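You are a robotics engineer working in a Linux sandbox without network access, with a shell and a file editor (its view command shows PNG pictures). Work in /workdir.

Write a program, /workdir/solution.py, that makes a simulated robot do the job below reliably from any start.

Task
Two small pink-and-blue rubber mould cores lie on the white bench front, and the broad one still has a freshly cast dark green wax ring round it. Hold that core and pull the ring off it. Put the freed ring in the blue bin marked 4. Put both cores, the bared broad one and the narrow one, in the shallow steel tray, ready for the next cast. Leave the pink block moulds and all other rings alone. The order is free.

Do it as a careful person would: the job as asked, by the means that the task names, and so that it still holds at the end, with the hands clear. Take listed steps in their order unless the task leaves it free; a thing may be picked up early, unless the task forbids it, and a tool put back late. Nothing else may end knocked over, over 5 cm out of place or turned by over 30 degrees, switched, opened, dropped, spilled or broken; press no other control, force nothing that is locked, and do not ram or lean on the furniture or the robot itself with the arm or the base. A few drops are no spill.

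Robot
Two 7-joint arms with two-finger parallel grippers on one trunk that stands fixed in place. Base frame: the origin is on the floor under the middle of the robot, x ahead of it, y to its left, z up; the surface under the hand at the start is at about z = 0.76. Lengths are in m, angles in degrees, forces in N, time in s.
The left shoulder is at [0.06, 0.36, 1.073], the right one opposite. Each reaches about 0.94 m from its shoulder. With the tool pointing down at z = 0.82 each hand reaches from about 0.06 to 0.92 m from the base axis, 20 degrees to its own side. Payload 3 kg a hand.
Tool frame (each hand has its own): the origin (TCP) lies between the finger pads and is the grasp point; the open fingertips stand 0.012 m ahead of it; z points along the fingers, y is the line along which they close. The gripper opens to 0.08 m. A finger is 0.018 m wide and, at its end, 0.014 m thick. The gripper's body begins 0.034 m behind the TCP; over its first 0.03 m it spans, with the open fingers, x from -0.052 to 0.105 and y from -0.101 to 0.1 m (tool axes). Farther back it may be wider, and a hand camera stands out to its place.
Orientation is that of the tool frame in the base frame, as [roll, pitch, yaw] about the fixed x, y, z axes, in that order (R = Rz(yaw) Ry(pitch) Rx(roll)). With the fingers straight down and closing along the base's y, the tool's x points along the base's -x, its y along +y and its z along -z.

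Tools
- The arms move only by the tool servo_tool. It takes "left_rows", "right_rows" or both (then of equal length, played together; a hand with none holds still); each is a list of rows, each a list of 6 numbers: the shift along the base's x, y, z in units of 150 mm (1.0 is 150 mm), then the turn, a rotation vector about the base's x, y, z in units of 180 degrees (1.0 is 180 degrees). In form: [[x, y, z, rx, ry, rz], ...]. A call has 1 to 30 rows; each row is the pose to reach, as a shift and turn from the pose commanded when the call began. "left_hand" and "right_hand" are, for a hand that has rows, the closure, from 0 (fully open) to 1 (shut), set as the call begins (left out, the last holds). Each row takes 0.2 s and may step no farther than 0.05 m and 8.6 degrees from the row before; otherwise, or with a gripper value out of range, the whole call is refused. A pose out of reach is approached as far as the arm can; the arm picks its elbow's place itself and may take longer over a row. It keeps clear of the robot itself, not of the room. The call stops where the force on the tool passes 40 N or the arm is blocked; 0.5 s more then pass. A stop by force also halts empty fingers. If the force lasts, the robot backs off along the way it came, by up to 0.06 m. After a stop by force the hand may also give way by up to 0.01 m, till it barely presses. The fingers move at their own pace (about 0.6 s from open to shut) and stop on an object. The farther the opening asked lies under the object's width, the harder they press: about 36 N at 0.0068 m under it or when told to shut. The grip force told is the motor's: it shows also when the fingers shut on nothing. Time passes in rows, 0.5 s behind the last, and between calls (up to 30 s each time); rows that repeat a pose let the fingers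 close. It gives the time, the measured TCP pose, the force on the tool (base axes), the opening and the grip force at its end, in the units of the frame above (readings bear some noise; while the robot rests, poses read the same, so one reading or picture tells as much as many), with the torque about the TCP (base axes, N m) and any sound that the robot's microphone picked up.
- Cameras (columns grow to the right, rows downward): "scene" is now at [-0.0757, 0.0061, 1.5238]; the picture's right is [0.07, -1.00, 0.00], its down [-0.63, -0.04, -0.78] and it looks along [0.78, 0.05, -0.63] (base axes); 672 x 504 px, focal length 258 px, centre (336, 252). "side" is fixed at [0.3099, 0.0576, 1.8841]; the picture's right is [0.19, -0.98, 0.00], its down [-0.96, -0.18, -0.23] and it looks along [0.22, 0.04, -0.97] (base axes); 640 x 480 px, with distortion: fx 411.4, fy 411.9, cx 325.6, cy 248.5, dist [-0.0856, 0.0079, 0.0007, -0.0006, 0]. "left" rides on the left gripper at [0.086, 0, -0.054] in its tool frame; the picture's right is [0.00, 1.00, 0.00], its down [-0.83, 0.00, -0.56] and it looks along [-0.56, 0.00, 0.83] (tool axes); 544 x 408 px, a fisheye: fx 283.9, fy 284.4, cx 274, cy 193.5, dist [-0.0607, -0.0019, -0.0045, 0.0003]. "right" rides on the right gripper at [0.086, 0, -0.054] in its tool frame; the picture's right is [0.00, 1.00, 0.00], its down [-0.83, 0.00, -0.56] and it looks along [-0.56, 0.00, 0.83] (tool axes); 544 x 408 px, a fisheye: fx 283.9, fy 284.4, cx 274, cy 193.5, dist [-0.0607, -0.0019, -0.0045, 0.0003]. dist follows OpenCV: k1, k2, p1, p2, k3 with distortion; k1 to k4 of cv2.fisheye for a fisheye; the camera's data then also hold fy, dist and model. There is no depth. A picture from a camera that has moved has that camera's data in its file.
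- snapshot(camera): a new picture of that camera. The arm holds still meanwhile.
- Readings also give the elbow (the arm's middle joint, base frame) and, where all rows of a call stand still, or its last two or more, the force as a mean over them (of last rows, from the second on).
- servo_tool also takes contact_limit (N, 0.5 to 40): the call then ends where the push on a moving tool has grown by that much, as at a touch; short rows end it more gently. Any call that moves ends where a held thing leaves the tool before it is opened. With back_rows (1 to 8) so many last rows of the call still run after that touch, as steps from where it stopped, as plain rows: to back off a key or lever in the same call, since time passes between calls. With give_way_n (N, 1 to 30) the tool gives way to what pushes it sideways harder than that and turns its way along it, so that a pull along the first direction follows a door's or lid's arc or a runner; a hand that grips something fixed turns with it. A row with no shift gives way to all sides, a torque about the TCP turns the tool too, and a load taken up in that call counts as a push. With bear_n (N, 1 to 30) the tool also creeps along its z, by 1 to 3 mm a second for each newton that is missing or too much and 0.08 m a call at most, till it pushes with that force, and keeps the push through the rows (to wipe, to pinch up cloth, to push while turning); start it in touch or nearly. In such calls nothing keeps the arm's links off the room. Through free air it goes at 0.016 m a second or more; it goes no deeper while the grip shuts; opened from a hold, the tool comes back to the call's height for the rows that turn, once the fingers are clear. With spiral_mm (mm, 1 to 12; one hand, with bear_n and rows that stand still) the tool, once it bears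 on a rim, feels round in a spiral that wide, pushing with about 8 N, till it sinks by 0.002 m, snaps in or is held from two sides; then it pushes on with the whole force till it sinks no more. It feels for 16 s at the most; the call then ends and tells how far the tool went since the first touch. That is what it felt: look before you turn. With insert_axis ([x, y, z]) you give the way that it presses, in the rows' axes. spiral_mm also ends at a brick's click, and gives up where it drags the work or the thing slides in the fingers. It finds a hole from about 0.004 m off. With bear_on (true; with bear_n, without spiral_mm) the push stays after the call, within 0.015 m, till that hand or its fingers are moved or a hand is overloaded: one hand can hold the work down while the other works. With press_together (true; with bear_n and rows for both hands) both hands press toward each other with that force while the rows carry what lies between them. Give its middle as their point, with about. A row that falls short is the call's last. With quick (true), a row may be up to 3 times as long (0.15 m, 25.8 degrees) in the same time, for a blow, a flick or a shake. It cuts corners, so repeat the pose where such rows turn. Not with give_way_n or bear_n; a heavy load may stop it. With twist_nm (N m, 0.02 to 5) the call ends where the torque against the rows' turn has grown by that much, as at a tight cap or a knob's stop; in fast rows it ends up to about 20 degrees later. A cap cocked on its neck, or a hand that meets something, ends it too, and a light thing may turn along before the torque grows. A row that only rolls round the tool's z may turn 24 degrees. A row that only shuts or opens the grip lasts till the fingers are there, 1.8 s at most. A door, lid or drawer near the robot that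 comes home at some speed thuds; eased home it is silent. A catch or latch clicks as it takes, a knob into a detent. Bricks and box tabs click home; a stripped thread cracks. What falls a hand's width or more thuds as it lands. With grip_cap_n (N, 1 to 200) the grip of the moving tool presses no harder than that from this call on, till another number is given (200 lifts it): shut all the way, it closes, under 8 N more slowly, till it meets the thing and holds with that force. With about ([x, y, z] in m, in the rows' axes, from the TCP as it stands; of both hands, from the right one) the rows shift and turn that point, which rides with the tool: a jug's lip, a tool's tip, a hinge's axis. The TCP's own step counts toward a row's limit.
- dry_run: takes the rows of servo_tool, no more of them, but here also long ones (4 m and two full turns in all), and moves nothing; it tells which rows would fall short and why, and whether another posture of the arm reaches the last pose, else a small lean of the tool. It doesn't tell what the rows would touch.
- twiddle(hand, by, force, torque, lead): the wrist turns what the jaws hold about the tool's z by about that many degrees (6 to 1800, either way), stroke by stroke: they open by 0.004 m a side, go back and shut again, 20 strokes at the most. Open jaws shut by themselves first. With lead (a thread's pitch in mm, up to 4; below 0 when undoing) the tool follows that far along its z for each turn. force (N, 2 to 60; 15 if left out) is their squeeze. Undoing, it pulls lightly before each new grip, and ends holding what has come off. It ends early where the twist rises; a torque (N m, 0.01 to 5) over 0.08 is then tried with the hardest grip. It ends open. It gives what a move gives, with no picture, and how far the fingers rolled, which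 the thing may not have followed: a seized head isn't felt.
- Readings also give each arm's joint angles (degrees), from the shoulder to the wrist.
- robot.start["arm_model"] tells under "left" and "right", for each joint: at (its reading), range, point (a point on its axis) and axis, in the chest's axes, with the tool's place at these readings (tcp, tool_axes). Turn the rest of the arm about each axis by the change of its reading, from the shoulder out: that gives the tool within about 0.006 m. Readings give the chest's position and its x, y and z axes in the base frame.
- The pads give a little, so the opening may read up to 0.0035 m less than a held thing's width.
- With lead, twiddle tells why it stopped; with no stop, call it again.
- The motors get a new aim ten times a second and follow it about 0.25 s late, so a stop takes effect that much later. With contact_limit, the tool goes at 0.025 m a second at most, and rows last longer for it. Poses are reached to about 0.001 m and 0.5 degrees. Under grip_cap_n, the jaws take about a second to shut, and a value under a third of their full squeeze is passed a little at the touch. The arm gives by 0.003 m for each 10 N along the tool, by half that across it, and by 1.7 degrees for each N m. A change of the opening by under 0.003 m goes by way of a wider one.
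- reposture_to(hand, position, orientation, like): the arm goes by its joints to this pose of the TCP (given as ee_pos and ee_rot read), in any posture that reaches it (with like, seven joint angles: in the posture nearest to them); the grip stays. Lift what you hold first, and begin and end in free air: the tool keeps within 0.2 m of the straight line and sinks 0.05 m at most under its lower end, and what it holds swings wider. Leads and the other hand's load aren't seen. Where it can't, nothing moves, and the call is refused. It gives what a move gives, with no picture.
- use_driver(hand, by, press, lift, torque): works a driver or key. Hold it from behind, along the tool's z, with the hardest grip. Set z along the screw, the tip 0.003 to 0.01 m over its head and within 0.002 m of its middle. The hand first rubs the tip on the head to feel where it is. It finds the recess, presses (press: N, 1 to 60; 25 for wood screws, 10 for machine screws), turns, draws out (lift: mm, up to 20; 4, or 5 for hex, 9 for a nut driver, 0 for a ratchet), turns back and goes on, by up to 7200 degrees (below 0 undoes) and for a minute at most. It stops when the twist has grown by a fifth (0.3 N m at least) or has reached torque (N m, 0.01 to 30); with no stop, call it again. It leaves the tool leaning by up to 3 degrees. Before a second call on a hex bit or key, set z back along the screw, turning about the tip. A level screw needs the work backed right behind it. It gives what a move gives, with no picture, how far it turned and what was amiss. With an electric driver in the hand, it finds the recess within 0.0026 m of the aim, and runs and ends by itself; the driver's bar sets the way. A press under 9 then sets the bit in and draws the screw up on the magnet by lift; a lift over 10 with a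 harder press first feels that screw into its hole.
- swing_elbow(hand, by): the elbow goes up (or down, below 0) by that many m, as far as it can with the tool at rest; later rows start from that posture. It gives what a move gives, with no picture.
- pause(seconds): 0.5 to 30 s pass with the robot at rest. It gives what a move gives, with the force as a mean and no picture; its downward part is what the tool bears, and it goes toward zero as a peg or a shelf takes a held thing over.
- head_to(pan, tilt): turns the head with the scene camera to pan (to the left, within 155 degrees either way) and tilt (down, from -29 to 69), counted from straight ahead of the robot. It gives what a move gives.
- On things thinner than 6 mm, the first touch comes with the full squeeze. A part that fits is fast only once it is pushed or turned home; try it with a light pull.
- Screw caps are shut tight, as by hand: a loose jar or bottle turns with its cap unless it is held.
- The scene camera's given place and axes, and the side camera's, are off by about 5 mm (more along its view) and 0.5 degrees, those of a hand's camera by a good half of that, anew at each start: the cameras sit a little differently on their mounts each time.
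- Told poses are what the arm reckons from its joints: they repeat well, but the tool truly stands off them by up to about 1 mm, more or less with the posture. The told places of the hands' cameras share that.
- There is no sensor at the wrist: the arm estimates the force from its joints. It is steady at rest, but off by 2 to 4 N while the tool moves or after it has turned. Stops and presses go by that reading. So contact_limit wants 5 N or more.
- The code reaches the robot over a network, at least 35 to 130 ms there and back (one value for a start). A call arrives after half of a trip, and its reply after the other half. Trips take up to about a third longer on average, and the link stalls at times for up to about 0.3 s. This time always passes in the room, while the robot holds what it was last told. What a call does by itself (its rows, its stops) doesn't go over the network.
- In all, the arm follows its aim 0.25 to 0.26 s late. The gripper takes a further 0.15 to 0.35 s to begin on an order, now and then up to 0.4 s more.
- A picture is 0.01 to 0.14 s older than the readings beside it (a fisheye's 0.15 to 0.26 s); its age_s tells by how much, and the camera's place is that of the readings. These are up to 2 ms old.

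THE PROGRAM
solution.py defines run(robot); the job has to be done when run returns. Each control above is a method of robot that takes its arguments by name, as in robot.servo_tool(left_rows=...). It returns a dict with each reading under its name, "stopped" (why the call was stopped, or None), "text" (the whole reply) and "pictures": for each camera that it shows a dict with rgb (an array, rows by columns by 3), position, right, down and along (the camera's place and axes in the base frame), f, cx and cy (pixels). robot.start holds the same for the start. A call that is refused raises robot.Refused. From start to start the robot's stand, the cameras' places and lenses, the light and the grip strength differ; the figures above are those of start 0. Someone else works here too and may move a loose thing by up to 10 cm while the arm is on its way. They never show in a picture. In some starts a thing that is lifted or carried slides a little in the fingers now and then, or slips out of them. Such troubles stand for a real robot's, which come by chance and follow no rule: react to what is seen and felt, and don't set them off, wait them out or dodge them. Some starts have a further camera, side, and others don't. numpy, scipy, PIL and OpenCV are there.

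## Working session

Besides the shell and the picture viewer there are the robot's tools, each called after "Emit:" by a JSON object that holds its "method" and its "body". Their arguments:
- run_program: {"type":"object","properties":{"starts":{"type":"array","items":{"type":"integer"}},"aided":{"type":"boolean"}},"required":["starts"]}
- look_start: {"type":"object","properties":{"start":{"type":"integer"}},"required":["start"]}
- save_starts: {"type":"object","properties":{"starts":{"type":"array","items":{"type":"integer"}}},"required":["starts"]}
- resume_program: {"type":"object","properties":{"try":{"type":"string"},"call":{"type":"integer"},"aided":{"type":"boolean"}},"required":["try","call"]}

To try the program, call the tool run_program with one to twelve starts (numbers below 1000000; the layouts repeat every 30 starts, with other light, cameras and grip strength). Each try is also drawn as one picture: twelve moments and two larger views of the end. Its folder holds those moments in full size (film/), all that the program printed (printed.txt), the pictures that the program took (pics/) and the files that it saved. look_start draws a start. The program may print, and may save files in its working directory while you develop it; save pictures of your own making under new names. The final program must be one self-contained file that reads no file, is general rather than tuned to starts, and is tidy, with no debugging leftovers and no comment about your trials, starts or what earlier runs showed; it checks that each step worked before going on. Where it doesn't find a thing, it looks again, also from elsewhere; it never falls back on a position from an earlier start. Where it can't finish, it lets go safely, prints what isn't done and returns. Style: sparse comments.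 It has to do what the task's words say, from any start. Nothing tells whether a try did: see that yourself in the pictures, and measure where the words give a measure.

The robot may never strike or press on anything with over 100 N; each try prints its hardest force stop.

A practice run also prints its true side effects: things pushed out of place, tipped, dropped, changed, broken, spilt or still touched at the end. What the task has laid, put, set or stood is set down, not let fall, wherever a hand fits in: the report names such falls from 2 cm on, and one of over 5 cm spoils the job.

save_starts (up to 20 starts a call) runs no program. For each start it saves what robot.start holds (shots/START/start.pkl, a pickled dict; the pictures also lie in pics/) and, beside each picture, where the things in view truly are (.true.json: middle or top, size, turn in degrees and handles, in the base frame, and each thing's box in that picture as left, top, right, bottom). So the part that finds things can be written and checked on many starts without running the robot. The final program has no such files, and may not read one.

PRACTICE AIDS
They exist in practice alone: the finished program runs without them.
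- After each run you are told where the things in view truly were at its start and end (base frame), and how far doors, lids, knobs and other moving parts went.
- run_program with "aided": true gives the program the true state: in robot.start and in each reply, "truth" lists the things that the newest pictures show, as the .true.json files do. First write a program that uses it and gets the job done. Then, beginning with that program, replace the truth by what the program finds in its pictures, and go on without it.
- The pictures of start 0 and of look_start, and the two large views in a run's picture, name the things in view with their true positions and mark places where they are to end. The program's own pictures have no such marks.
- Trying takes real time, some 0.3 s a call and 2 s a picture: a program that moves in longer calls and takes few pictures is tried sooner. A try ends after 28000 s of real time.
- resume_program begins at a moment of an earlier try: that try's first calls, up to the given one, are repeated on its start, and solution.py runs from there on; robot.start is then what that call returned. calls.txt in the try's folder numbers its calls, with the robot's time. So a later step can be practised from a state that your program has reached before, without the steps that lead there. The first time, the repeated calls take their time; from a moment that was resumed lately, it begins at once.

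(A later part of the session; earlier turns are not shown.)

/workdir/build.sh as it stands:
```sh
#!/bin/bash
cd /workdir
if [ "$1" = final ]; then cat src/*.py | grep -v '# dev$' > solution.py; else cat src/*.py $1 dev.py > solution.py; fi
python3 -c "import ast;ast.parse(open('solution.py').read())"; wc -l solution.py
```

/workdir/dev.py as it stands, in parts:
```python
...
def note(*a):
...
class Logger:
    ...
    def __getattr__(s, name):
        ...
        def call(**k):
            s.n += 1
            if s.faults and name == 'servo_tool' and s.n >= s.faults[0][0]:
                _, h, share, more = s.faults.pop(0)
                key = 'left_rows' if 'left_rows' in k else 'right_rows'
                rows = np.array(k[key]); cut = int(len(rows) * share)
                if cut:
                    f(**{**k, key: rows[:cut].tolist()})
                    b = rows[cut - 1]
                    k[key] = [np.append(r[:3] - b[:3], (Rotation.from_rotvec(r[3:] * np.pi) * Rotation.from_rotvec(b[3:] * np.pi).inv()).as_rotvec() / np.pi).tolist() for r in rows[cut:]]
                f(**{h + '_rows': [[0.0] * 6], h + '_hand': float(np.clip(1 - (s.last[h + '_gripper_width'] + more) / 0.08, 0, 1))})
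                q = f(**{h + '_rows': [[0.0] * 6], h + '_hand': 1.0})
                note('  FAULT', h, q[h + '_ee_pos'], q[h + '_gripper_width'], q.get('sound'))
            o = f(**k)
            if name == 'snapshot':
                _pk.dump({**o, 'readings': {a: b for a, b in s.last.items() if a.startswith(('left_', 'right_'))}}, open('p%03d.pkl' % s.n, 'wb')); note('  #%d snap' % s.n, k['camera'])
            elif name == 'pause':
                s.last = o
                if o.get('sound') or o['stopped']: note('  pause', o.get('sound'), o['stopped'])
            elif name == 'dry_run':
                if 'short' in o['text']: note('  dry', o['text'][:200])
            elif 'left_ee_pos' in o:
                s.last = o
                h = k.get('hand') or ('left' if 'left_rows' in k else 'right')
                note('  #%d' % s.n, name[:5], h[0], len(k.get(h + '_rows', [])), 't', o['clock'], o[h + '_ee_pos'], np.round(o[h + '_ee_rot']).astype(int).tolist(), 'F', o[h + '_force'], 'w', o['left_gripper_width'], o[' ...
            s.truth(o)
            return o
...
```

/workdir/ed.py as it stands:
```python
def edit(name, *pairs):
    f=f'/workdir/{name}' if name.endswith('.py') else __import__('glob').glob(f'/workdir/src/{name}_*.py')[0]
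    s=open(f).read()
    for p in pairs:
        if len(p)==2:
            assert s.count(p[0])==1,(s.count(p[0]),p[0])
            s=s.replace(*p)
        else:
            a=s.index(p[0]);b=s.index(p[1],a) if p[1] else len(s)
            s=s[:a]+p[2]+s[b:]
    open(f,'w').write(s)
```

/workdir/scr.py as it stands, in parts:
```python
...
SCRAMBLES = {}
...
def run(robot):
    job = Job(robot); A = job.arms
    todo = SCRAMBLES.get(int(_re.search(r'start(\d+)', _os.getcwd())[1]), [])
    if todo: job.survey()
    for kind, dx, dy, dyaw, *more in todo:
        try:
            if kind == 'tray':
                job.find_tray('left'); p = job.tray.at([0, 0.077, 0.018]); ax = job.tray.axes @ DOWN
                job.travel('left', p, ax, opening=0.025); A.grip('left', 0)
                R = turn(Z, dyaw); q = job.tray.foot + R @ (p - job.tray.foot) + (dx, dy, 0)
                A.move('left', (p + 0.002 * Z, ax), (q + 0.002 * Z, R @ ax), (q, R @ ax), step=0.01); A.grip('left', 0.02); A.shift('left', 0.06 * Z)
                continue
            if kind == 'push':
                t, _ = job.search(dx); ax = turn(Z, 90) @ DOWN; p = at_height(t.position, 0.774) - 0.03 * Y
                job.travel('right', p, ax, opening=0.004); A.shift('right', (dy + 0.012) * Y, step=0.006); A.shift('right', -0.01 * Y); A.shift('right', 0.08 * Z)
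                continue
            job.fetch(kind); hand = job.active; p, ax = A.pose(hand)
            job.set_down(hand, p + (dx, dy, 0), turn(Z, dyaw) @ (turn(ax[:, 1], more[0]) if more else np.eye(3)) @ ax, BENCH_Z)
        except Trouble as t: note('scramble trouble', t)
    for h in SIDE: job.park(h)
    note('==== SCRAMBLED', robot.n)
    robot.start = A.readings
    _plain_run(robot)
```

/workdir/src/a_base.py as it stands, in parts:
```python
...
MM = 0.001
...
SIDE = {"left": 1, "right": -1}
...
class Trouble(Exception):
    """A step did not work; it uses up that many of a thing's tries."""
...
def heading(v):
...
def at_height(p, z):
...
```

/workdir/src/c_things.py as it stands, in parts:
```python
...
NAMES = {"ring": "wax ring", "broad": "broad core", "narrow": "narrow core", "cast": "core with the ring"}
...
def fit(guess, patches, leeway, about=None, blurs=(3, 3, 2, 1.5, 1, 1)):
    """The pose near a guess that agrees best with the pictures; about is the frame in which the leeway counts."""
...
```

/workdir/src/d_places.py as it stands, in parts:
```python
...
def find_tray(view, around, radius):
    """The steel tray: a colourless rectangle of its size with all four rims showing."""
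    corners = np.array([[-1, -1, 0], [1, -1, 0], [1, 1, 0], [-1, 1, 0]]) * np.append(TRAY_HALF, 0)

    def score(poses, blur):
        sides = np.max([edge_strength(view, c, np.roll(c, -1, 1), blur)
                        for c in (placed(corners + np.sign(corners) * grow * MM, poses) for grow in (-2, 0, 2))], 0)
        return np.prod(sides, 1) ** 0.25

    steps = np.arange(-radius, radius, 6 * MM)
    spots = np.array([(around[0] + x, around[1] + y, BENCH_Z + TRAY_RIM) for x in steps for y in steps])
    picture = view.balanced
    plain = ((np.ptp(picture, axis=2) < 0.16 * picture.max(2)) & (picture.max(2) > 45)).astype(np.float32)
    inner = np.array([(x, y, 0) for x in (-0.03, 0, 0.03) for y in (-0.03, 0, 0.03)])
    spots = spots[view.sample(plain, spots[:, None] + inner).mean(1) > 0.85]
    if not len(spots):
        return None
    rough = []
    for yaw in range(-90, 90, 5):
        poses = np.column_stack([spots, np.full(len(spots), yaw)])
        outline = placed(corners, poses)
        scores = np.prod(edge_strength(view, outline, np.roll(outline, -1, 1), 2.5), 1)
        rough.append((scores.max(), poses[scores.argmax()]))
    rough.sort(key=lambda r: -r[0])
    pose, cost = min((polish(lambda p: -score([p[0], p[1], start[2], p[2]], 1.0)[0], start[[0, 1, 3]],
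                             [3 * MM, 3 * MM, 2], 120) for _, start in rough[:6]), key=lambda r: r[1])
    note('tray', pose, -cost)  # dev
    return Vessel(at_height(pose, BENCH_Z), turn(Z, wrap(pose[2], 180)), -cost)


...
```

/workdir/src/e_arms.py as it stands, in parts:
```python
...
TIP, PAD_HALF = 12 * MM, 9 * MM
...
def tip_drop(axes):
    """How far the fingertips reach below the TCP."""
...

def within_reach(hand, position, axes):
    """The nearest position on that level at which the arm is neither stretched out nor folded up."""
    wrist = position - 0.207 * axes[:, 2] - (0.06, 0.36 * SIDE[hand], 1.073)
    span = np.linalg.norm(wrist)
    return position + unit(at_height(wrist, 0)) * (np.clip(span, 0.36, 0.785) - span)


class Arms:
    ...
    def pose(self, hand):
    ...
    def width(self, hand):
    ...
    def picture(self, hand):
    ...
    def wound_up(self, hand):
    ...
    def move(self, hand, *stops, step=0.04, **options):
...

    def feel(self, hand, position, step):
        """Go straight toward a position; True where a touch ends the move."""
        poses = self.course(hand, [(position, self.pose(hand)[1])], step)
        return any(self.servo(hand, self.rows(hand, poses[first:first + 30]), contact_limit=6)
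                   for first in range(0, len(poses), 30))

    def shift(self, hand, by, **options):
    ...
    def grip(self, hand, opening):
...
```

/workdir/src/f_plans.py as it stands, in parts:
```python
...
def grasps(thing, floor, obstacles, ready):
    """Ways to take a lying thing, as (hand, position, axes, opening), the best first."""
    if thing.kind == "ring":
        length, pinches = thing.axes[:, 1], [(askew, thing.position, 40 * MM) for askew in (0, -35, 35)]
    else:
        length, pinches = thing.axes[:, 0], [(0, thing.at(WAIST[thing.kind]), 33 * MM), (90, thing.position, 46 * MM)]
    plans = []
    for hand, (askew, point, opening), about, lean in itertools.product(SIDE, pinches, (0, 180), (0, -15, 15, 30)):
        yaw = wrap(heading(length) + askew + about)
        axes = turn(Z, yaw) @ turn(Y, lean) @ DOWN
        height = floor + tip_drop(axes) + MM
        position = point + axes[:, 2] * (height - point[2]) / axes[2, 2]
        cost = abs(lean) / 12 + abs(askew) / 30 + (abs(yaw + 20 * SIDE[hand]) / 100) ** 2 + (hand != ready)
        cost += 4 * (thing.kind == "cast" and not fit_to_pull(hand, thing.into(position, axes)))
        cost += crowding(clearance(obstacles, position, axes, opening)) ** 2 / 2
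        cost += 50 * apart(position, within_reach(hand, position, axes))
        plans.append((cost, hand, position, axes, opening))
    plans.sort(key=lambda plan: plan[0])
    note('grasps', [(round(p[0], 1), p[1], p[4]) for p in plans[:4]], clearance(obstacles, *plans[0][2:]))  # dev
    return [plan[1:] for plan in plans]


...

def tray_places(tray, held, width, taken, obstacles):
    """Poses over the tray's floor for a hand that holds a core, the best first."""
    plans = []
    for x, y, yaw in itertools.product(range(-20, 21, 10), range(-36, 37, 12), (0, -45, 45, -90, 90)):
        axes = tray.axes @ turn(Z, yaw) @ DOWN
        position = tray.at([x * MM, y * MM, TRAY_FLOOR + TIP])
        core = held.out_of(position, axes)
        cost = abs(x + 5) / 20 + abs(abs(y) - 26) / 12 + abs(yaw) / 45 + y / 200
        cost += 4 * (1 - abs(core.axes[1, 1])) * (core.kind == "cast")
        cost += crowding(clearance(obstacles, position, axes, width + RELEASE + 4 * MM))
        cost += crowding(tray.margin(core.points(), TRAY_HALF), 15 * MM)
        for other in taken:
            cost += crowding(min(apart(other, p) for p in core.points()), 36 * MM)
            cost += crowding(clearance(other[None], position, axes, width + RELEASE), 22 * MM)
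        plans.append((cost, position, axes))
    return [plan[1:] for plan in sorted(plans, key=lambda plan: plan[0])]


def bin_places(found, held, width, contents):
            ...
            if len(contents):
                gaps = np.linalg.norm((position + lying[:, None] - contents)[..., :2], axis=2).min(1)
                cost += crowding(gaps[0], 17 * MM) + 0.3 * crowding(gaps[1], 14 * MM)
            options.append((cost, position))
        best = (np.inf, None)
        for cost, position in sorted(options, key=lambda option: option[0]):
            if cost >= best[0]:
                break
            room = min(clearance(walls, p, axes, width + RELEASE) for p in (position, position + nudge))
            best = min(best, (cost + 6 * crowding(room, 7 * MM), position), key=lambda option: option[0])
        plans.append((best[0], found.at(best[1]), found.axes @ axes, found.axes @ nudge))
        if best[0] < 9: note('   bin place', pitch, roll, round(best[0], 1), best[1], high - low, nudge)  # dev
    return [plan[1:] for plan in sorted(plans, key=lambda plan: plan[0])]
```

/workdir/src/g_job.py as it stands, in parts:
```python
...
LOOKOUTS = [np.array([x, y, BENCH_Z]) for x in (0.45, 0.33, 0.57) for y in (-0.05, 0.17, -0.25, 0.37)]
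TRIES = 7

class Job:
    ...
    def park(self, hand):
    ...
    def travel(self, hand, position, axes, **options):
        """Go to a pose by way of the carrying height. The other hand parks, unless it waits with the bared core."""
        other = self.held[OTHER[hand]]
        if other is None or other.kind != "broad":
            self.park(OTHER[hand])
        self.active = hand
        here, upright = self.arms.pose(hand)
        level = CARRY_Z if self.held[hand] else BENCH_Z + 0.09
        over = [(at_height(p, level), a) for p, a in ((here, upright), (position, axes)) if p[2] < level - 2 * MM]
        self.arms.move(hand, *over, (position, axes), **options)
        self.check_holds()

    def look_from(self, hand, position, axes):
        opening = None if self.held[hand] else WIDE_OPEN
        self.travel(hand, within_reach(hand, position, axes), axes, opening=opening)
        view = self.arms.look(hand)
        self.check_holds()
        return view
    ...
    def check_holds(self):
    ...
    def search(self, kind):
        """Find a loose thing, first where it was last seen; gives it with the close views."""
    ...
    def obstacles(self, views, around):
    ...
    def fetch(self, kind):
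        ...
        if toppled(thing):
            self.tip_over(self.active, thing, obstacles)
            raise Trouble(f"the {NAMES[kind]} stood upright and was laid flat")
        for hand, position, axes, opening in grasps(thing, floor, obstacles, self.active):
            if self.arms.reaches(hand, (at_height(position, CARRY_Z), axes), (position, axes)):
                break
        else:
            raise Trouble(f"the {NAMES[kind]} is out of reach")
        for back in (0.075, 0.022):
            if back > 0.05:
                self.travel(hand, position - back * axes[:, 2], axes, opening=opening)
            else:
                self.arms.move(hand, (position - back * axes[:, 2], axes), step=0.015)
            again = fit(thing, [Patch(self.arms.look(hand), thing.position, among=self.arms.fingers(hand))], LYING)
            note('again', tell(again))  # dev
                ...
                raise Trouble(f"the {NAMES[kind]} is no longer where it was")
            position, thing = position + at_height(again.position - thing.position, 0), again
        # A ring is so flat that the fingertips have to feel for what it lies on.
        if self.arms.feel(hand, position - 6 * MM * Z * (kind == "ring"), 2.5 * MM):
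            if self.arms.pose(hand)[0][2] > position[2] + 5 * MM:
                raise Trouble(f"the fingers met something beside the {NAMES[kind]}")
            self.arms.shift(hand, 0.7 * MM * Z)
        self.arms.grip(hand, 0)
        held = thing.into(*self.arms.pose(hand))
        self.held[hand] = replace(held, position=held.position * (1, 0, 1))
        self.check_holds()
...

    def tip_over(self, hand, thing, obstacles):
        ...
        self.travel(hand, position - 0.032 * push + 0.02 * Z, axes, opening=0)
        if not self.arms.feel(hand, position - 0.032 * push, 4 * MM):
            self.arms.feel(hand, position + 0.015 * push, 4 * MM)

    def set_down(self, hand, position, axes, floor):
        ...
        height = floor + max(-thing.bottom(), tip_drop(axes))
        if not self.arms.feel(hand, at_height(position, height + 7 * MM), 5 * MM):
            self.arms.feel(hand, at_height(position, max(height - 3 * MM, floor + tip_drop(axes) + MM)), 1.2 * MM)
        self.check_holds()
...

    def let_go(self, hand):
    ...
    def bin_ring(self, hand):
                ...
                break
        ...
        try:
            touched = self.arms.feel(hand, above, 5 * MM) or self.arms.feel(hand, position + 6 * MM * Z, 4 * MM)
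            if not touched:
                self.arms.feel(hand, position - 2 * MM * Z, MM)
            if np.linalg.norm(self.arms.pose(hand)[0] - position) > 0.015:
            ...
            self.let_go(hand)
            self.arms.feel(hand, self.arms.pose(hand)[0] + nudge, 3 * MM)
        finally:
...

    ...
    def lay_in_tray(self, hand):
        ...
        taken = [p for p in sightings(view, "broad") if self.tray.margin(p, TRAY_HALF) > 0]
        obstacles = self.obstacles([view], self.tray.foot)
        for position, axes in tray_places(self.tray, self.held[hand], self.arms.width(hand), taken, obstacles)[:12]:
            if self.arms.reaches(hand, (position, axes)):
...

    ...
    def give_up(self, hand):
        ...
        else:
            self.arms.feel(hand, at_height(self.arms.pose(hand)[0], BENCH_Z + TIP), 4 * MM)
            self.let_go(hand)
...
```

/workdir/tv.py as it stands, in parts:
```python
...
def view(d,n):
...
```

View /workdir/v/a.png

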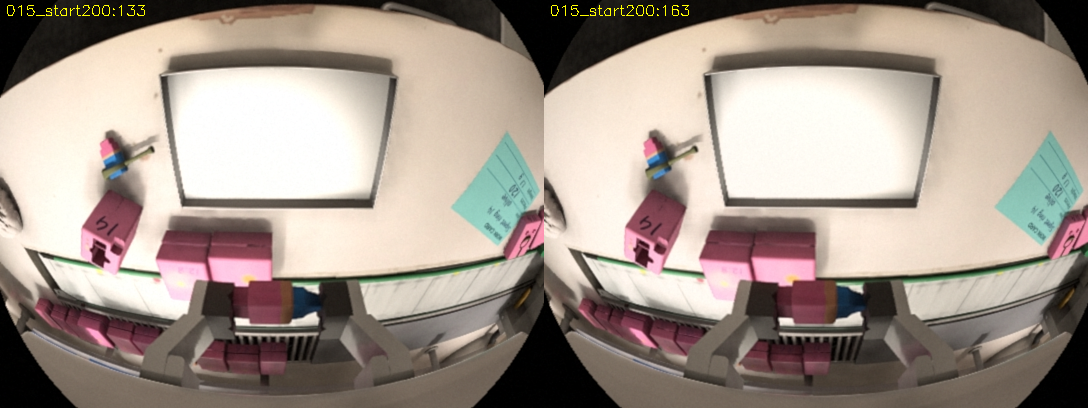

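```bash
cd /workdir && python3 - <<'E'
from ed import edit
edit('d',('''    plain = ((np.ptp(picture, axis=2) < 0.16 * picture.max(2)) & (picture.max(2) > 45)).astype(np.float32)
''','''    grey = (np.ptp(picture, axis=2) < 0.2 * picture.max(2)) & (picture.max(2) > 45)
    plain = (grey | (view.smooth.min(2) > 220)).astype(np.float32)
'''))
edit('e',('''def within_reach(hand, position, axes):''','''def shoulder(hand):
    return np.array([0.06, 0.36 * SIDE[hand], 1.073])


def wrist_strain(hand, position, yaw):
    """The cost of pointing down with that yaw; it rises steeply toward the ends of the wrist's range."""
    return 3 * ((SIDE[hand] * (yaw - heading(position - shoulder(hand))) + 10) / 100) ** 4


def within_reach(hand, position, axes):'''),
('- (0.06, 0.36 * SIDE[hand], 1.073)','- shoulder(hand)'),
('def feel(self, hand, position, step):','def feel(self, hand, position, step=3 * MM):'))
edit('f',('height = floor + tip_drop(axes) + MM','height = floor + tip_drop(axes) + 1.6 * MM'),
('(abs(yaw + 20 * SIDE[hand]) / 100) ** 2','wrist_strain(hand, position, yaw)'),
('def tray_places(tray, held,','def tray_places(tray, hand, held,'),
('abs(yaw) / 45 + y / 200\n','abs(yaw) / 45 + y / 200\n        cost += wrist_strain(hand, position, heading(-axes[:, 0])) / 2\n'))
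edit('g',('''        self.arms.move(hand, *over, (position, axes), **options)
        self.check_holds()
''','''        try:
            self.arms.move(hand, *over, (position, axes), **options)
        except Trouble:
            if self.arms.wound_up(hand):
                self.park(hand)
            raise
        self.check_holds()
'''),
('        for back in (0.075, 0.022):','            again = fit(thing','''        self.travel(hand, position - 0.075 * axes[:, 2], axes, opening=opening)
        for back in (0.022, 0.002):
'''),
('            position, thing = position + at_height(again','        self.arms.grip(hand, 0)\n        held','''            position, thing = position + at_height(again.position - thing.position, 0), again
            if self.arms.feel(hand, position - back * axes[:, 2]) and self.arms.pose(hand)[0][2] > position[2] + 5 * MM:
                raise Trouble(f"the hand met something beside the {NAMES[kind]}")
        # A ring is so flat that the fingertips have to feel for what it lies on.
        if self.arms.feel(hand, position - 6 * MM * Z * (kind == "ring"), CREEP):
            self.arms.shift(hand, 0.7 * MM * Z)
'''),
('''position - 0.032 * push, 4 * MM):
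            self.arms.feel(hand, position + 0.015 * push, 4 * MM)''','''position - 0.032 * push):
            self.arms.feel(hand, position + 0.015 * push)'''),
('''height + 7 * MM), 5 * MM):''','''height + 7 * MM)):'''),
('''floor + tip_drop(axes) + MM)), 1.2 * MM)''','''floor + tip_drop(axes) + MM)), CREEP)'''),
('''            touched = self.arms.feel(hand, above, 5 * MM) or self.arms.feel(hand, position + 6 * MM * Z, 4 * MM)
            if not touched:
                self.arms.feel(hand, position - 2 * MM * Z, MM)''','''            if not (self.arms.feel(hand, above) or self.arms.feel(hand, position + 6 * MM * Z)):
                self.arms.feel(hand, position - 2 * MM * Z, CREEP)'''),
('+ nudge, 3 * MM)','+ nudge)'),
('BENCH_Z + TIP), 4 * MM)','BENCH_Z + TIP + 2 * MM))'),
('''        obstacles = self.obstacles([view], self.tray.foot)
        for position, axes in tray_places(self.tray, self.held[hand], self.arms.width(hand), taken, obstacles)[:12]:''','''        width, obstacles = self.arms.width(hand), self.obstacles([view], self.tray.foot)
        for position, axes in tray_places(self.tray, hand, self.held[hand], width, taken, obstacles)[:12]:'''),
('TRIES = 7','CREEP = 0.9 * MM\nTRIES = 7'))
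edit('scr.py',("        except Trouble as t: note('scramble trouble', t)","""        except Trouble as t:
            note('scramble trouble', t)
            for h in SIDE:
                if job.held[h]: job.let_go(h); A.shift(h, 0.05 * Z)"""))
edit('dev.py',("            if name == 'snapshot':\n","            if name == 'snapshot':\n                if 'spoil' in globals(): spoil(o['pictures'][k['camera']], k['camera'])\n"))
E
cat > aug.py <<'E'

# ---- extra picture degradation (development only)
import os as _os2, re as _re2
_AUG = {}
def spoil(p, cam):
    if cam not in _AUG:
        g = np.random.default_rng([int(_re2.search(r'start(\d+)', _os2.getcwd())[1]), len(cam)])
        _AUG[cam] = (g.choice([0.75, 1.0, 1.18]) * (1 + g.choice([-0.04, 0, 0.04], 3)), g.choice([0.01, 0.9]), g.choice([0, 4]), g)
        note('AUG', cam, *_AUG[cam][:3])
    gain, blur, noise, g = _AUG[cam]
    im = cv2.GaussianBlur(np.asarray(p['rgb'], np.float32), (0, 0), blur)
    p['rgb'] = np.clip(np.where(im > 253, 255 * max(gain.mean(), 0), im * gain) + g.normal(0, noise, im.shape), 0, 255).astype(np.uint8)
E
sed -n '/def fetch/,/def tip_over/p' src/g_job.py; grep -B3 "scramble trouble" runs/015_start201/log.txt | head -4 | cut -c1-200
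```

```text
    def fetch(self, kind):
        if kind == "cast" and self.bin is None:
            self.find_bin(self.active)
        if kind == "ring" and apart(self.last_seen[kind], self.bin.foot) < 0.16 and self.ring_in_bin(self.active):
            return
        thing, views = self.search(kind)
        floor, obstacles = self.floor_under(thing), self.obstacles(views, thing.position)
        thing = fit(replace(thing, position=thing.position + (floor - thing.bottom()) * Z),
                    [Patch(view, thing.position) for view in views], LYING)
        if toppled(thing):
            self.tip_over(self.active, thing, obstacles)
            raise Trouble(f"the {NAMES[kind]} stood upright and was laid flat")
        for hand, position, axes, opening in grasps(thing, floor, obstacles, self.active):
            if self.arms.reaches(hand, (at_height(position, CARRY_Z), axes), (position, axes)):
                break
        else:
            raise Trouble(f"the {NAMES[kind]} is out of reach")
        self.travel(hand, position - 0.075 * axes[:, 2], axes, opening=opening)
        for back in (0.022, 0.002):
            again = fit(thing, [Patch(self.arms.look(hand), thing.position, among=self.arms.fingers(hand))], LYING)
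            note('again', tell(again))  # dev
            if again.match < 0.7 or apart(again.position, thing.position) > 5 * MM or (again.axes * thing.axes).sum() < 2.95:
                raise Trouble(f"the {NAMES[kind]} is no longer where it was")
            position, thing = position + at_height(again.position - thing.position, 0), again
            if self.arms.feel(hand, position - back * axes[:, 2]) and self.arms.pose(hand)[0][2] > position[2] + 5 * MM:
                raise Trouble(f"the hand met something beside the {NAMES[kind]}")
        # A ring is so flat that the fingertips have to feel for what it lies on.
        if self.arms.feel(hand, position - 6 * MM * Z * (kind == "ring"), CREEP):
            self.arms.shift(hand, 0.7 * MM * Z)
        self.arms.grip(hand, 0)
        held = thing.into(*self.arms.pose(hand))
        self.held[hand] = replace(held, position=held.position * (1, 0, 1))
        self.check_holds()
        self.arms.shift(hand, -0.03 * axes[:, 2], step=0.01)
        self.check_holds()
        if self.refit_held(hand, [self.arms.look(hand)]).match < 0.4:
            self.set_down(hand, position, axes, floor)
            raise Trouble(f"the {NAMES[kind]} was badly gripped")

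    def tip_over(self, hand, thing, obstacles):
held right narrow m=0.96 [ 0.5129 -0.0452  0.8139] ypr=[-0. -3. -0.] bot=0.8078 | in hand narrow m=0.96 [-0.0043 -0.0001  0.0064] ypr=[-180.    3.  180.] bot=0.0005 [0.96]
  #79 servo r 10 t 103.1 [0.5085, -0.0454, 0.7827] [179, 0, 180] F [-0.6, 0.1, -1.6] w 0.08 0.0138 q [15, 31, 18, 126, -21, 25, 50] stopped in row 10 (right hand): TOUCH
      T narrow mould core [0.512, -0.045, 0.776] -90.0 1 [0.77, 0.782]
scramble trouble the narrow core met something on the way down
```

```bash
cd /workdir && cat > s1.py <<'E'
SCRAMBLES.update({200: [('cast', 0, 0.075, 0), ('narrow', 0.075, 0, 80)],
 201: [('cast', -0.075, 0, 90), ('push', 'narrow', 0.07, 0)],
 202: [('cast', -0.02, -0.03, -70), ('cast', 0.0, -0.04, -40), ('tray', 0, 0.1, 0)],
 206: [('narrow', -0.09, -0.02, -60), ('cast', 0.06, -0.08, -10), ('push', 'cast', 0.065, 0)],
 207: [('cast', -0.01, -0.06, 125)]})
E
./build.sh "scr.py s1.py aug.py"
```

```text
1443 solution.py
```

Emit:
{"method": "run_program", "body": {"starts": [200,201,202,206,207], "aided": true}}

```text
start 200: the program ran to its end; ended at 442 s after 284 calls; force stops 0; side effects: none; picture: runs/016_start200/film.png
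truly, at the start (base frame, m): broad mould core middle [0.498, -0.042, 0.769], turned 22.0 degrees; freshly cast wax ring middle [0.502, -0.026, 0.772], turned 22.0 degrees; parts bin marked four top [0.88, -0.059, 0.864], turned -100.0 degrees; steel ring tray top [0.49, 0.17, 0.763], turned -90.0 degrees; narrow mould core middle [0.562, -0.124, 0.766], turned -79.0 degrees; emergency stop middle [0.705, -0.487, 1.057], slid to 0.0 (shut 0.0, open 0.007); heat key middle [0.747, -0.441, 0.989], slid to -0.0 (shut 0.0, open 0.002); fan key middle [0.766, -0.419, 0.989], slid to -0.0 (shut 0.0, open 0.002); back key middle [0.786, -0.397, 0.989], slid to -0.0 (shut 0.0, open 0.002); power switch middle [0.695, -0.478, 0.964], turned to 90.0 degrees (shut 0.0, open 90.0); zero key middle [0.742, -0.437, 0.963], slid to -0.0 (shut 0.0, open 0.002); stop key middle [0.806, -0.375, 0.989], slid to -0.0 (shut 0.0, open 0.002); time minus key middle [0.762, -0.415, 0.963], slid to -0.0 (shut 0.0, open 0.002); time plus key middle [0.782, -0.393, 0.963], slid to -0.0 (shut 0.0, open 0.002); start key middle [0.826, -0.353, 0.989], slid to -0.0 (shut 0.0, open 0.002); temp minus key middle [0.802, -0.371, 0.963], slid to -0.0 (shut 0.0, open 0.002)
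truly, at the end (base frame, m): broad mould core middle [0.495, 0.198, 0.769], turned -136.0 degrees; freshly cast wax ring middle [0.811, -0.053, 0.868], turned -174.0 degrees; parts bin marked four top [0.88, -0.059, 0.864], turned -100.0 degrees; steel ring tray top [0.49, 0.17, 0.763], turned -90.0 degrees; narrow mould core middle [0.492, 0.144, 0.769], turned -90.0 degrees; sample case lid middle [0.474, 0.605, 0.789], turned to -0.0 degrees (shut 0.0, open 105.0); emergency stop middle [0.705, -0.487, 1.057], slid to 0.0 (shut 0.0, open 0.007); sample case middle [0.475, 0.605, 0.773], turned -90.0 degrees; power switch middle [0.695, -0.478, 0.964], turned to 90.0 degrees (shut 0.0, open 90.0); work card middle [0.545, 0.436, 0.76], its own corners [[0.534, 0.526, 0.76], [0.464, 0.395, 0.761], [0.557, 0.346, 0.76], [0.627, 0.476, 0.76]], 100% lying open; wax ring middle [0.619, 0.525, 0.776], turned -87.0 degrees; ring mould middle [0.608, 0.525, 0.77], turned -87.0 degrees; heat key middle [0.747, -0.441, 0.989], slid to -0.0 (shut 0.0, open 0.002); zero key middle [0.742, -0.437, 0.963], slid to -0.0 (shut 0.0, open 0.002); mould top middle [0.595, 0.583, 0.769], turned -79.0 degrees; talc pouch middle [0.524, -0.246, 0.778]
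truly, parts that move: emergency stop slides from 0 (shut) to 7 (open) mm: 0 at the start, 0 to 0 on the way, 0 at the end; heat key slides from 0 (shut) to 2 (open) mm: -0 at the start, -0 to -0 on the way, -0 at the end; fan key slides from 0 (shut) to 2 (open) mm: -0 at the start, -0 to -0 on the way, -0 at the end; back key slides from 0 (shut) to 2 (open) mm: -0 at the start, -0 to -0 on the way, -0 at the end; power switch turns from 0 (shut) to 90 (open) degrees: 90 at the start, 90 to 90 on the way, 90 at the end; zero key slides from 0 (shut) to 2 (open) mm: -0 at the start, -0 to -0 on the way, -0 at the end; stop key slides from 0 (shut) to 2 (open) mm: -0 at the start, -0 to -0 on the way, -0 at the end; time minus key slides from 0 (shut) to 2 (open) mm: -0 at the start, -0 to -0 on the way, -0 at the end
Setback: a core does not show in the tray.
Setback: the broad core met something on the way down.
Done.

start 201: the program ran to its end; ended at 385 s after 264 calls; force stops 0; side effects: none; picture: runs/016_start201/film.png
truly, at the start (base frame, m): broad mould core middle [0.448, 0.008, 0.769], turned 22.0 degrees; freshly cast wax ring middle [0.452, 0.024, 0.772], turned 22.0 degrees; parts bin marked four top [0.83, -0.008, 0.864], turned -100.0 degrees; steel ring tray top [0.44, 0.22, 0.763], turned -90.0 degrees; narrow mould core middle [0.512, -0.074, 0.766], turned -79.0 degrees; emergency stop middle [0.655, -0.437, 1.057], slid to 0.0 (shut 0.0, open 0.007); fan key middle [0.717, -0.368, 0.989], slid to -0.0 (shut 0.0, open 0.002); heat key middle [0.697, -0.39, 0.989], slid to -0.0 (shut 0.0, open 0.002); back key middle [0.736, -0.347, 0.989], slid to -0.0 (shut 0.0, open 0.002); stop key middle [0.756, -0.325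, 0.989], slid to -0.0 (shut 0.0, open 0.002); start key middle [0.776, -0.303, 0.989], slid to -0.0 (shut 0.0, open 0.002); time minus key middle [0.712, -0.365, 0.963], slid to -0.0 (shut 0.0, open 0.002); zero key middle [0.693, -0.387, 0.963], slid to -0.0 (shut 0.0, open 0.002); time plus key middle [0.732, -0.343, 0.963], slid to -0.0 (shut 0.0, open 0.002); temp minus key middle [0.752, -0.321, 0.963], slid to -0.0 (shut 0.0, open 0.002); power switch middle [0.645, -0.428, 0.964], turned to 90.0 degrees (shut 0.0, open 90.0)
truly, at the end (base frame, m): broad mould core middle [0.418, 0.246, 0.769], turned -1.0 degrees; freshly cast wax ring middle [0.757, 0.003, 0.868], turned -176.0 degrees; parts bin marked four top [0.83, -0.008, 0.864], turned -100.0 degrees; steel ring tray top [0.44, 0.22, 0.763], turned -90.0 degrees; narrow mould core middle [0.44, 0.196, 0.769], turned -2.0 degrees; emergency stop middle [0.655, -0.437, 1.057], slid to 0.0 (shut 0.0, open 0.007); power switch middle [0.645, -0.428, 0.964], turned to 90.0 degrees (shut 0.0, open 90.0); sample case lid middle [0.424, 0.655, 0.789], turned to -0.0 degrees (shut 0.0, open 105.0); work card middle [0.495, 0.486, 0.76], its own corners [[0.484, 0.576, 0.76], [0.414, 0.445, 0.761], [0.507, 0.396, 0.76], [0.576, 0.527, 0.76]], 100% lying open; sample case middle [0.425, 0.655, 0.773], turned -90.0 degrees; heat key middle [0.697, -0.39, 0.989], slid to -0.0 (shut 0.0, open 0.002); zero key middle [0.693, -0.387, 0.963], slid to -0.0 (shut 0.0, open 0.002); wax ring middle [0.569, 0.576, 0.776], turned -87.0 degrees; ring mould middle [0.557, 0.575, 0.77], turned -87.0 degrees; fan key middle [0.717, -0.368, 0.989], slid to -0.0 (shut 0.0, open 0.002); time minus key middle [0.712, -0.365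, 0.963], slid to -0.0 (shut 0.0, open 0.002)
truly, parts that move: emergency stop slides from 0 (shut) to 7 (open) mm: 0 at the start, 0 to 0 on the way, 0 at the end; fan key slides from 0 (shut) to 2 (open) mm: -0 at the start, -0 to -0 on the way, -0 at the end; heat key slides from 0 (shut) to 2 (open) mm: -0 at the start, -0 to -0 on the way, -0 at the end; back key slides from 0 (shut) to 2 (open) mm: -0 at the start, -0 to -0 on the way, -0 at the end; stop key slides from 0 (shut) to 2 (open) mm: -0 at the start, -0 to -0 on the way, -0 at the end; start key slides from 0 (shut) to 2 (open) mm: -0 at the start, -0 to -0 on the way, -0 at the end; time minus key slides from 0 (shut) to 2 (open) mm: -0 at the start, -0 to -0 on the way, -0 at the end; zero key slides from 0 (shut) to 2 (open) mm: -0 at the start, -0 to -0 on the way, -0 at the end
Setback: the narrow core was not found.
Done.

start 202: the program ran to its end; ended at 428 s after 272 calls; force stops 0; side effects: ring tray was pushed out of place; picture: runs/016_start202/film.png
truly, at the start (base frame, m): broad mould core middle [0.448, -0.042, 0.769], turned 22.0 degrees; freshly cast wax ring middle [0.452, -0.026, 0.772], turned 22.0 degrees; parts bin marked four top [0.83, -0.058, 0.864], turned -100.0 degrees; steel ring tray top [0.44, 0.17, 0.763], turned -90.0 degrees; narrow mould core middle [0.512, -0.124, 0.766], turned -79.0 degrees; emergency stop middle [0.655, -0.487, 1.057], slid to 0.0 (shut 0.0, open 0.007); heat key middle [0.697, -0.44, 0.989], slid to -0.0 (shut 0.0, open 0.002); fan key middle [0.717, -0.418, 0.989], slid to -0.0 (shut 0.0, open 0.002); back key middle [0.736, -0.397, 0.989], slid to -0.0 (shut 0.0, open 0.002); stop key middle [0.756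, -0.375, 0.989], slid to -0.0 (shut 0.0, open 0.002); power switch middle [0.645, -0.478, 0.964], turned to 90.0 degrees (shut 0.0, open 90.0); zero key middle [0.693, -0.437, 0.963], slid to -0.0 (shut 0.0, open 0.002); time minus key middle [0.712, -0.415, 0.963], slid to -0.0 (shut 0.0, open 0.002); start key middle [0.776, -0.353, 0.989], slid to -0.0 (shut 0.0, open 0.002); time plus key middle [0.732, -0.393, 0.963], slid to -0.0 (shut 0.0, open 0.002); temp minus key middle [0.752, -0.371, 0.963], slid to -0.0 (shut 0.0, open 0.002)
truly, at the end (base frame, m): broad mould core middle [0.419, 0.287, 0.769], turned -1.0 degrees; freshly cast wax ring middle [0.759, -0.054, 0.868], turned -177.0 degrees; parts bin marked four top [0.83, -0.058, 0.864], turned -100.0 degrees; steel ring tray top [0.439, 0.266, 0.763], turned -91.0 degrees; narrow mould core middle [0.442, 0.241, 0.769], turned -91.0 degrees; emergency stop middle [0.655, -0.487, 1.057], slid to 0.0 (shut 0.0, open 0.007); power switch middle [0.645, -0.478, 0.964], turned to 90.0 degrees (shut 0.0, open 90.0); sample case lid middle [0.424, 0.605, 0.789], turned to -0.0 degrees (shut 0.0, open 105.0); sample case middle [0.425, 0.605, 0.773], turned -90.0 degrees; work card middle [0.495, 0.436, 0.76], its own corners [[0.484, 0.526, 0.76], [0.414, 0.395, 0.761], [0.507, 0.346, 0.76], [0.576, 0.477, 0.76]], 100% lying open; heat key middle [0.697, -0.44, 0.989], slid to -0.0 (shut 0.0, open 0.002); zero key middle [0.693, -0.437, 0.963], slid to -0.0 (shut 0.0, open 0.002); wax ring middle [0.569, 0.526, 0.776], turned -87.0 degrees; ring mould middle [0.557, 0.525, 0.77], turned -87.0 degrees; fan key middle [0.717, -0.418, 0.989], slid to -0.0 (shut 0.0, open 0.002); mould top middle [0.545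, 0.583, 0.769], turned -79.0 degrees
truly, parts that move: emergency stop slides from 0 (shut) to 7 (open) mm: 0 at the start, 0 to 0 on the way, 0 at the end; heat key slides from 0 (shut) to 2 (open) mm: -0 at the start, -0 to -0 on the way, -0 at the end; fan key slides from 0 (shut) to 2 (open) mm: -0 at the start, -0 to -0 on the way, -0 at the end; back key slides from 0 (shut) to 2 (open) mm: -0 at the start, -0 to -0 on the way, -0 at the end; stop key slides from 0 (shut) to 2 (open) mm: -0 at the start, -0 to -0 on the way, -0 at the end; power switch turns from 0 (shut) to 90 (open) degrees: 90 at the start, 90 to 90 on the way, 90 at the end; zero key slides from 0 (shut) to 2 (open) mm: -0 at the start, -0 to -0 on the way, -0 at the end; time minus key slides from 0 (shut) to 2 (open) mm: -0 at the start, -0 to -0 on the way, -0 at the end
Setback: the ring is not off yet; the core needs a new grip.
Done.

start 206: the program ran to its end; ended at 543 s after 419 calls; force stops 0; side effects: none; picture: runs/016_start206/film.png
truly, at the start (base frame, m): broad mould core middle [0.448, 0.008, 0.769], turned 22.0 degrees; freshly cast wax ring middle [0.452, 0.024, 0.772], turned 22.0 degrees; parts bin marked four top [0.83, -0.008, 0.864], turned -100.0 degrees; steel ring tray top [0.44, 0.22, 0.763], turned -90.0 degrees; narrow mould core middle [0.512, -0.074, 0.766], turned -79.0 degrees; emergency stop middle [0.655, -0.437, 1.057], slid to 0.0 (shut 0.0, open 0.007); back key middle [0.736, -0.347, 0.989], slid to -0.0 (shut 0.0, open 0.002); stop key middle [0.756, -0.325, 0.989], slid to -0.0 (shut 0.0, open 0.002); fan key middle [0.717, -0.368, 0.989], slid to -0.0 (shut 0.0, open 0.002); start key middle [0.776, -0.303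, 0.989], slid to -0.0 (shut 0.0, open 0.002); heat key middle [0.697, -0.39, 0.989], slid to -0.0 (shut 0.0, open 0.002); wax ring middle [0.823, 0.278, 0.896], turned -16.0 degrees; time plus key middle [0.732, -0.343, 0.963], slid to -0.0 (shut 0.0, open 0.002); temp minus key middle [0.752, -0.321, 0.963], slid to -0.0 (shut 0.0, open 0.002); wax ring middle [0.828, 0.272, 0.89], turned -160.0 degrees; wax ring middle [0.822, 0.296, 0.896], turned 173.0 degrees
truly, at the end (base frame, m): broad mould core middle [0.448, 0.246, 0.772], turned -4.0 degrees; freshly cast wax ring middle [0.458, 0.258, 0.772], turned -39.0 degrees; parts bin marked four top [0.83, -0.008, 0.864], turned -100.0 degrees; steel ring tray top [0.44, 0.22, 0.763], turned -90.0 degrees; narrow mould core middle [0.43, 0.197, 0.769], turned 90.0 degrees; emergency stop middle [0.655, -0.437, 1.057], slid to 0.0 (shut 0.0, open 0.007); power switch middle [0.645, -0.428, 0.964], turned to 90.0 degrees (shut 0.0, open 90.0); sample case lid middle [0.424, 0.655, 0.789], turned to -0.0 degrees (shut 0.0, open 105.0); work card middle [0.495, 0.486, 0.76], its own corners [[0.484, 0.576, 0.76], [0.414, 0.445, 0.761], [0.507, 0.396, 0.76], [0.576, 0.527, 0.76]], 100% lying open; sample case middle [0.425, 0.655, 0.773], turned -90.0 degrees; heat key middle [0.697, -0.39, 0.989], slid to -0.0 (shut 0.0, open 0.002); zero key middle [0.693, -0.387, 0.963], slid to -0.0 (shut 0.0, open 0.002); wax ring middle [0.569, 0.576, 0.776], turned -87.0 degrees; ring mould middle [0.557, 0.575, 0.77], turned -87.0 degrees; fan key middle [0.717, -0.368, 0.989], slid to -0.0 (shut 0.0, open 0.002); time minus key middle [0.712, -0.365, 0.963], slid to -0.0 (shut 0.0, open 0.002)
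truly, parts that move: emergency stop slides from 0 (shut) to 7 (open) mm: 0 at the start, 0 to 0 on the way, 0 at the end; back key slides from 0 (shut) to 2 (open) mm: -0 at the start, -0 to -0 on the way, -0 at the end; stop key slides from 0 (shut) to 2 (open) mm: -0 at the start, -0 to -0 on the way, -0 at the end; fan key slides from 0 (shut) to 2 (open) mm: -0 at the start, -0 to -0 on the way, -0 at the end; start key slides from 0 (shut) to 2 (open) mm: -0 at the start, -0 to -0 on the way, -0 at the end; heat key slides from 0 (shut) to 2 (open) mm: -0 at the start, -0 to -0 on the way, -0 at the end; time plus key slides from 0 (shut) to 2 (open) mm: -0 at the start, -0 to -0 on the way, -0 at the end; temp minus key slides from 0 (shut) to 2 (open) mm: -0 at the start, -0 to -0 on the way, -0 at the end
Setback: the ring is not off yet; the core needs a new grip.
Setback: the ring is not off yet; the core needs a new grip.
Setback: the ring is not off yet; the core needs a new grip.
Setback: the ring is not off yet; the core needs a new grip.
Setback: the ring is not off yet; the core needs a new grip.
Setback: the ring is not off yet; the core needs a new grip.
Setback: the ring is not off yet; the core needs a new grip.
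Not done: the ring is still on the broad core, and neither is put away.

start 207: the program ran to its end; ended at 306 s after 206 calls; force stops 0; side effects: none; picture: runs/016_start207/film.png
truly, at the start (base frame, m): broad mould core middle [0.448, -0.042, 0.769], turned 22.0 degrees; freshly cast wax ring middle [0.452, -0.026, 0.772], turned 22.0 degrees; parts bin marked four top [0.83, -0.059, 0.864], turned -100.0 degrees; steel ring tray top [0.44, 0.17, 0.763], turned -90.0 degrees; narrow mould core middle [0.512, -0.124, 0.766], turned -79.0 degrees; emergency stop middle [0.655, -0.487, 1.057], slid to 0.0 (shut 0.0, open 0.007); heat key middle [0.697, -0.441, 0.989], slid to -0.0 (shut 0.0, open 0.002); fan key middle [0.716, -0.419, 0.989], slid to -0.0 (shut 0.0, open 0.002); back key middle [0.736, -0.397, 0.989], slid to -0.0 (shut 0.0, open 0.002); stop key middle [0.756, -0.375, 0.989], slid to -0.0 (shut 0.0, open 0.002); power switch middle [0.645, -0.478, 0.964], turned to 90.0 degrees (shut 0.0, open 90.0); zero key middle [0.692, -0.437, 0.963], slid to -0.0 (shut 0.0, open 0.002); time minus key middle [0.712, -0.415, 0.963], slid to -0.0 (shut 0.0, open 0.002); time plus key middle [0.732, -0.393, 0.963], slid to -0.0 (shut 0.0, open 0.002); start key middle [0.776, -0.353, 0.989], slid to -0.0 (shut 0.0, open 0.002); temp minus key middle [0.752, -0.371, 0.963], slid to -0.0 (shut 0.0, open 0.002)
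truly, at the end (base frame, m): broad mould core middle [0.427, 0.192, 0.769], turned -179.0 degrees; freshly cast wax ring middle [0.762, -0.047, 0.868], turned -177.0 degrees; parts bin marked four top [0.83, -0.059, 0.864], turned -100.0 degrees; steel ring tray top [0.44, 0.17, 0.763], turned -90.0 degrees; narrow mould core middle [0.444, 0.146, 0.769], turned -89.0 degrees; emergency stop middle [0.655, -0.487, 1.057], slid to 0.0 (shut 0.0, open 0.007); power switch middle [0.645, -0.478, 0.964], turned to 90.0 degrees (shut 0.0, open 90.0); sample case lid middle [0.424, 0.605, 0.789], turned to -0.0 degrees (shut 0.0, open 105.0); sample case middle [0.425, 0.605, 0.773], turned -90.0 degrees; work card middle [0.495, 0.436, 0.76], its own corners [[0.484, 0.526, 0.76], [0.414, 0.395, 0.761], [0.507, 0.346, 0.76], [0.577, 0.476, 0.76]], 100% lying open; heat key middle [0.697, -0.441, 0.989], slid to -0.0 (shut 0.0, open 0.002); zero key middle [0.692, -0.437, 0.963], slid to -0.0 (shut 0.0, open 0.002); wax ring middle [0.569, 0.525, 0.776], turned -87.0 degrees; ring mould middle [0.558, 0.525, 0.77], turned -87.0 degrees; fan key middle [0.716, -0.419, 0.989], slid to -0.0 (shut 0.0, open 0.002); mould top middle [0.545, 0.583, 0.769], turned -79.0 degrees
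truly, parts that move: emergency stop slides from 0 (shut) to 7 (open) mm: 0 at the start, 0 to 0 on the way, 0 at the end; heat key slides from 0 (shut) to 2 (open) mm: -0 at the start, -0 to -0 on the way, -0 at the end; fan key slides from 0 (shut) to 2 (open) mm: -0 at the start, -0 to -0 on the way, -0 at the end; back key slides from 0 (shut) to 2 (open) mm: -0 at the start, -0 to -0 on the way, -0 at the end; stop key slides from 0 (shut) to 2 (open) mm: -0 at the start, -0 to -0 on the way, -0 at the end; power switch turns from 0 (shut) to 90 (open) degrees: 90 at the start, 90 to 90 on the way, 90 at the end; zero key slides from 0 (shut) to 2 (open) mm: -0 at the start, -0 to -0 on the way, -0 at the end; time minus key slides from 0 (shut) to 2 (open) mm: -0 at the start, -0 to -0 on the way, -0 at the end
Done.
```

```bash
cd /workdir && echo 206; grep -E "AUG" runs/016_start206/log.txt; grep -A400 SCRAMBLED runs/016_start206/log.txt | grep -A150 -m1 "STEP cast fetch" | grep -E "grasps|inspect|held|STEP|servo . 1 |T broad|T fresh|TOUCH" | sed -E 's/ F \[[^]]*\]//; s/ q \[[^]]*\]//; s/ bot=[0-9.-]*//g' | cut -c1-170 | head -34
```

```text
206
AUG left [1.18   1.2272 1.1328] 0.01 4
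AUG right [1.   1.   0.96] 0.9 0
STEP cast fetch cast
inspect 2 [ 0.5044 -0.0061  0.7672] cast m=0.94 [ 0.5067 -0.0057  0.7678] ypr=[ 21. -17.  -2.]
grasps [(8.9, 'left', 0.033), (10.5, 'left', 0.046), (13.8, 'right', 0.046), (15.2, 'right', 0.046)] 0.0069
  #190 servo r 1 t 266.0 [0.5088, -0.009, 0.7751] [-180, 15, -69] w 0.0801 0.0328 
      T broad mould core [0.51, -0.014, 0.798] 7.0 75 [0.788, 0.809]
      T freshly cast wax ring [0.515, 0.002, 0.8] 7.0 75 [0.786, 0.814]
held right cast m=0.80 [ 0.5099 -0.0149  0.7983] ypr=[ 20. -15.  -3.] | in hand cast m=0.80 [-0.0003  0.0004  0.0063] ypr=[-93.  15. 161.] [0.8]
STEP cast pull_ring right
      T broad mould core [0.447, 0.219, 0.894] -140.0 76 [0.882, 0.906]
      T freshly cast wax ring [0.461, 0.209, 0.892] -140.0 76 [0.872, 0.913]
      T broad mould core [0.427, 0.255, 0.816] -96.0 76 [0.804, 0.829]
      T freshly cast wax ring [0.443, 0.258, 0.815] -96.0 76 [0.794, 0.835]
held right cast m=0.96 [0.4252 0.2541 0.8164] ypr=[-42. -15. -19.] | in hand cast m=0.96 [-0.0002  0.0003  0.0067] ypr=[-93.  15. 161.] [0.96]
      T broad mould core [0.427, 0.255, 0.782] -96.0 76 [0.77, 0.795]
      T freshly cast wax ring [0.444, 0.257, 0.781] -96.0 76 [0.76, 0.801]
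      T broad mould core [0.427, 0.255, 0.773] -96.0 76 [0.761, 0.785]
      T freshly cast wax ring [0.443, 0.258, 0.772] -89.0 76 [0.754, 0.791]
  #203 servo r 1 t 286.5 [0.4253, 0.2538, 0.7785] [180, 0, -135] w 0.0801 0.042 
      T freshly cast wax ring [0.442, 0.257, 0.774] -54.0 76 [0.76, 0.788]
STEP cast fetch cast
inspect 2 [0.4226 0.2551 0.7732] cast m=0.89 [0.4249 0.2532 0.7721] ypr=[-43. -17.   4.]
grasps [(5.2, 'left', 0.033), (5.9, 'left', 0.033), (6.8, 'right', 0.033), (7.1, 'right', 0.033)] 0.0069
  #224 servo l 1 t 317.5 [0.4182, 0.2589, 0.7766] [-180, 0, 137] w 0.0176 0.042 
      T broad mould core [0.424, 0.253, 0.772] -61.0 75 [0.762, 0.782]
      T freshly cast wax ring [0.44, 0.255, 0.775] -48.0 75 [0.762, 0.787]
      T broad mould core [0.425, 0.253, 0.802] -63.0 75 [0.792, 0.813]
      T freshly cast wax ring [0.441, 0.255, 0.804] -64.0 76 [0.789, 0.818]
held left cast m=0.80 [0.4254 0.2521 0.8023] ypr=[-41. -17.   4.] | in hand cast m=0.80 [-0.01    0.      0.0041] ypr=[ 178.   17. -176.] [0.8]
STEP cast pull_ring left
      T broad mould core [0.455, 0.217, 0.895] -20.0 76 [0.885, 0.906]
      T freshly cast wax ring [0.465, 0.23, 0.896] -21.0 76 [0.882, 0.911]
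      T broad mould core [0.456, 0.242, 0.819] -20.0 76 [0.808, 0.829]
      T freshly cast wax ring [0.466, 0.254, 0.82] -22.0 76 [0.805, 0.834]
held left cast m=0.94 [0.4567 0.2415 0.8186] ypr=[  2. -16.   4.] | in hand cast m=0.94 [-0.0102  0.      0.0043] ypr=[ 178.   16. -176.] [0.94]
```

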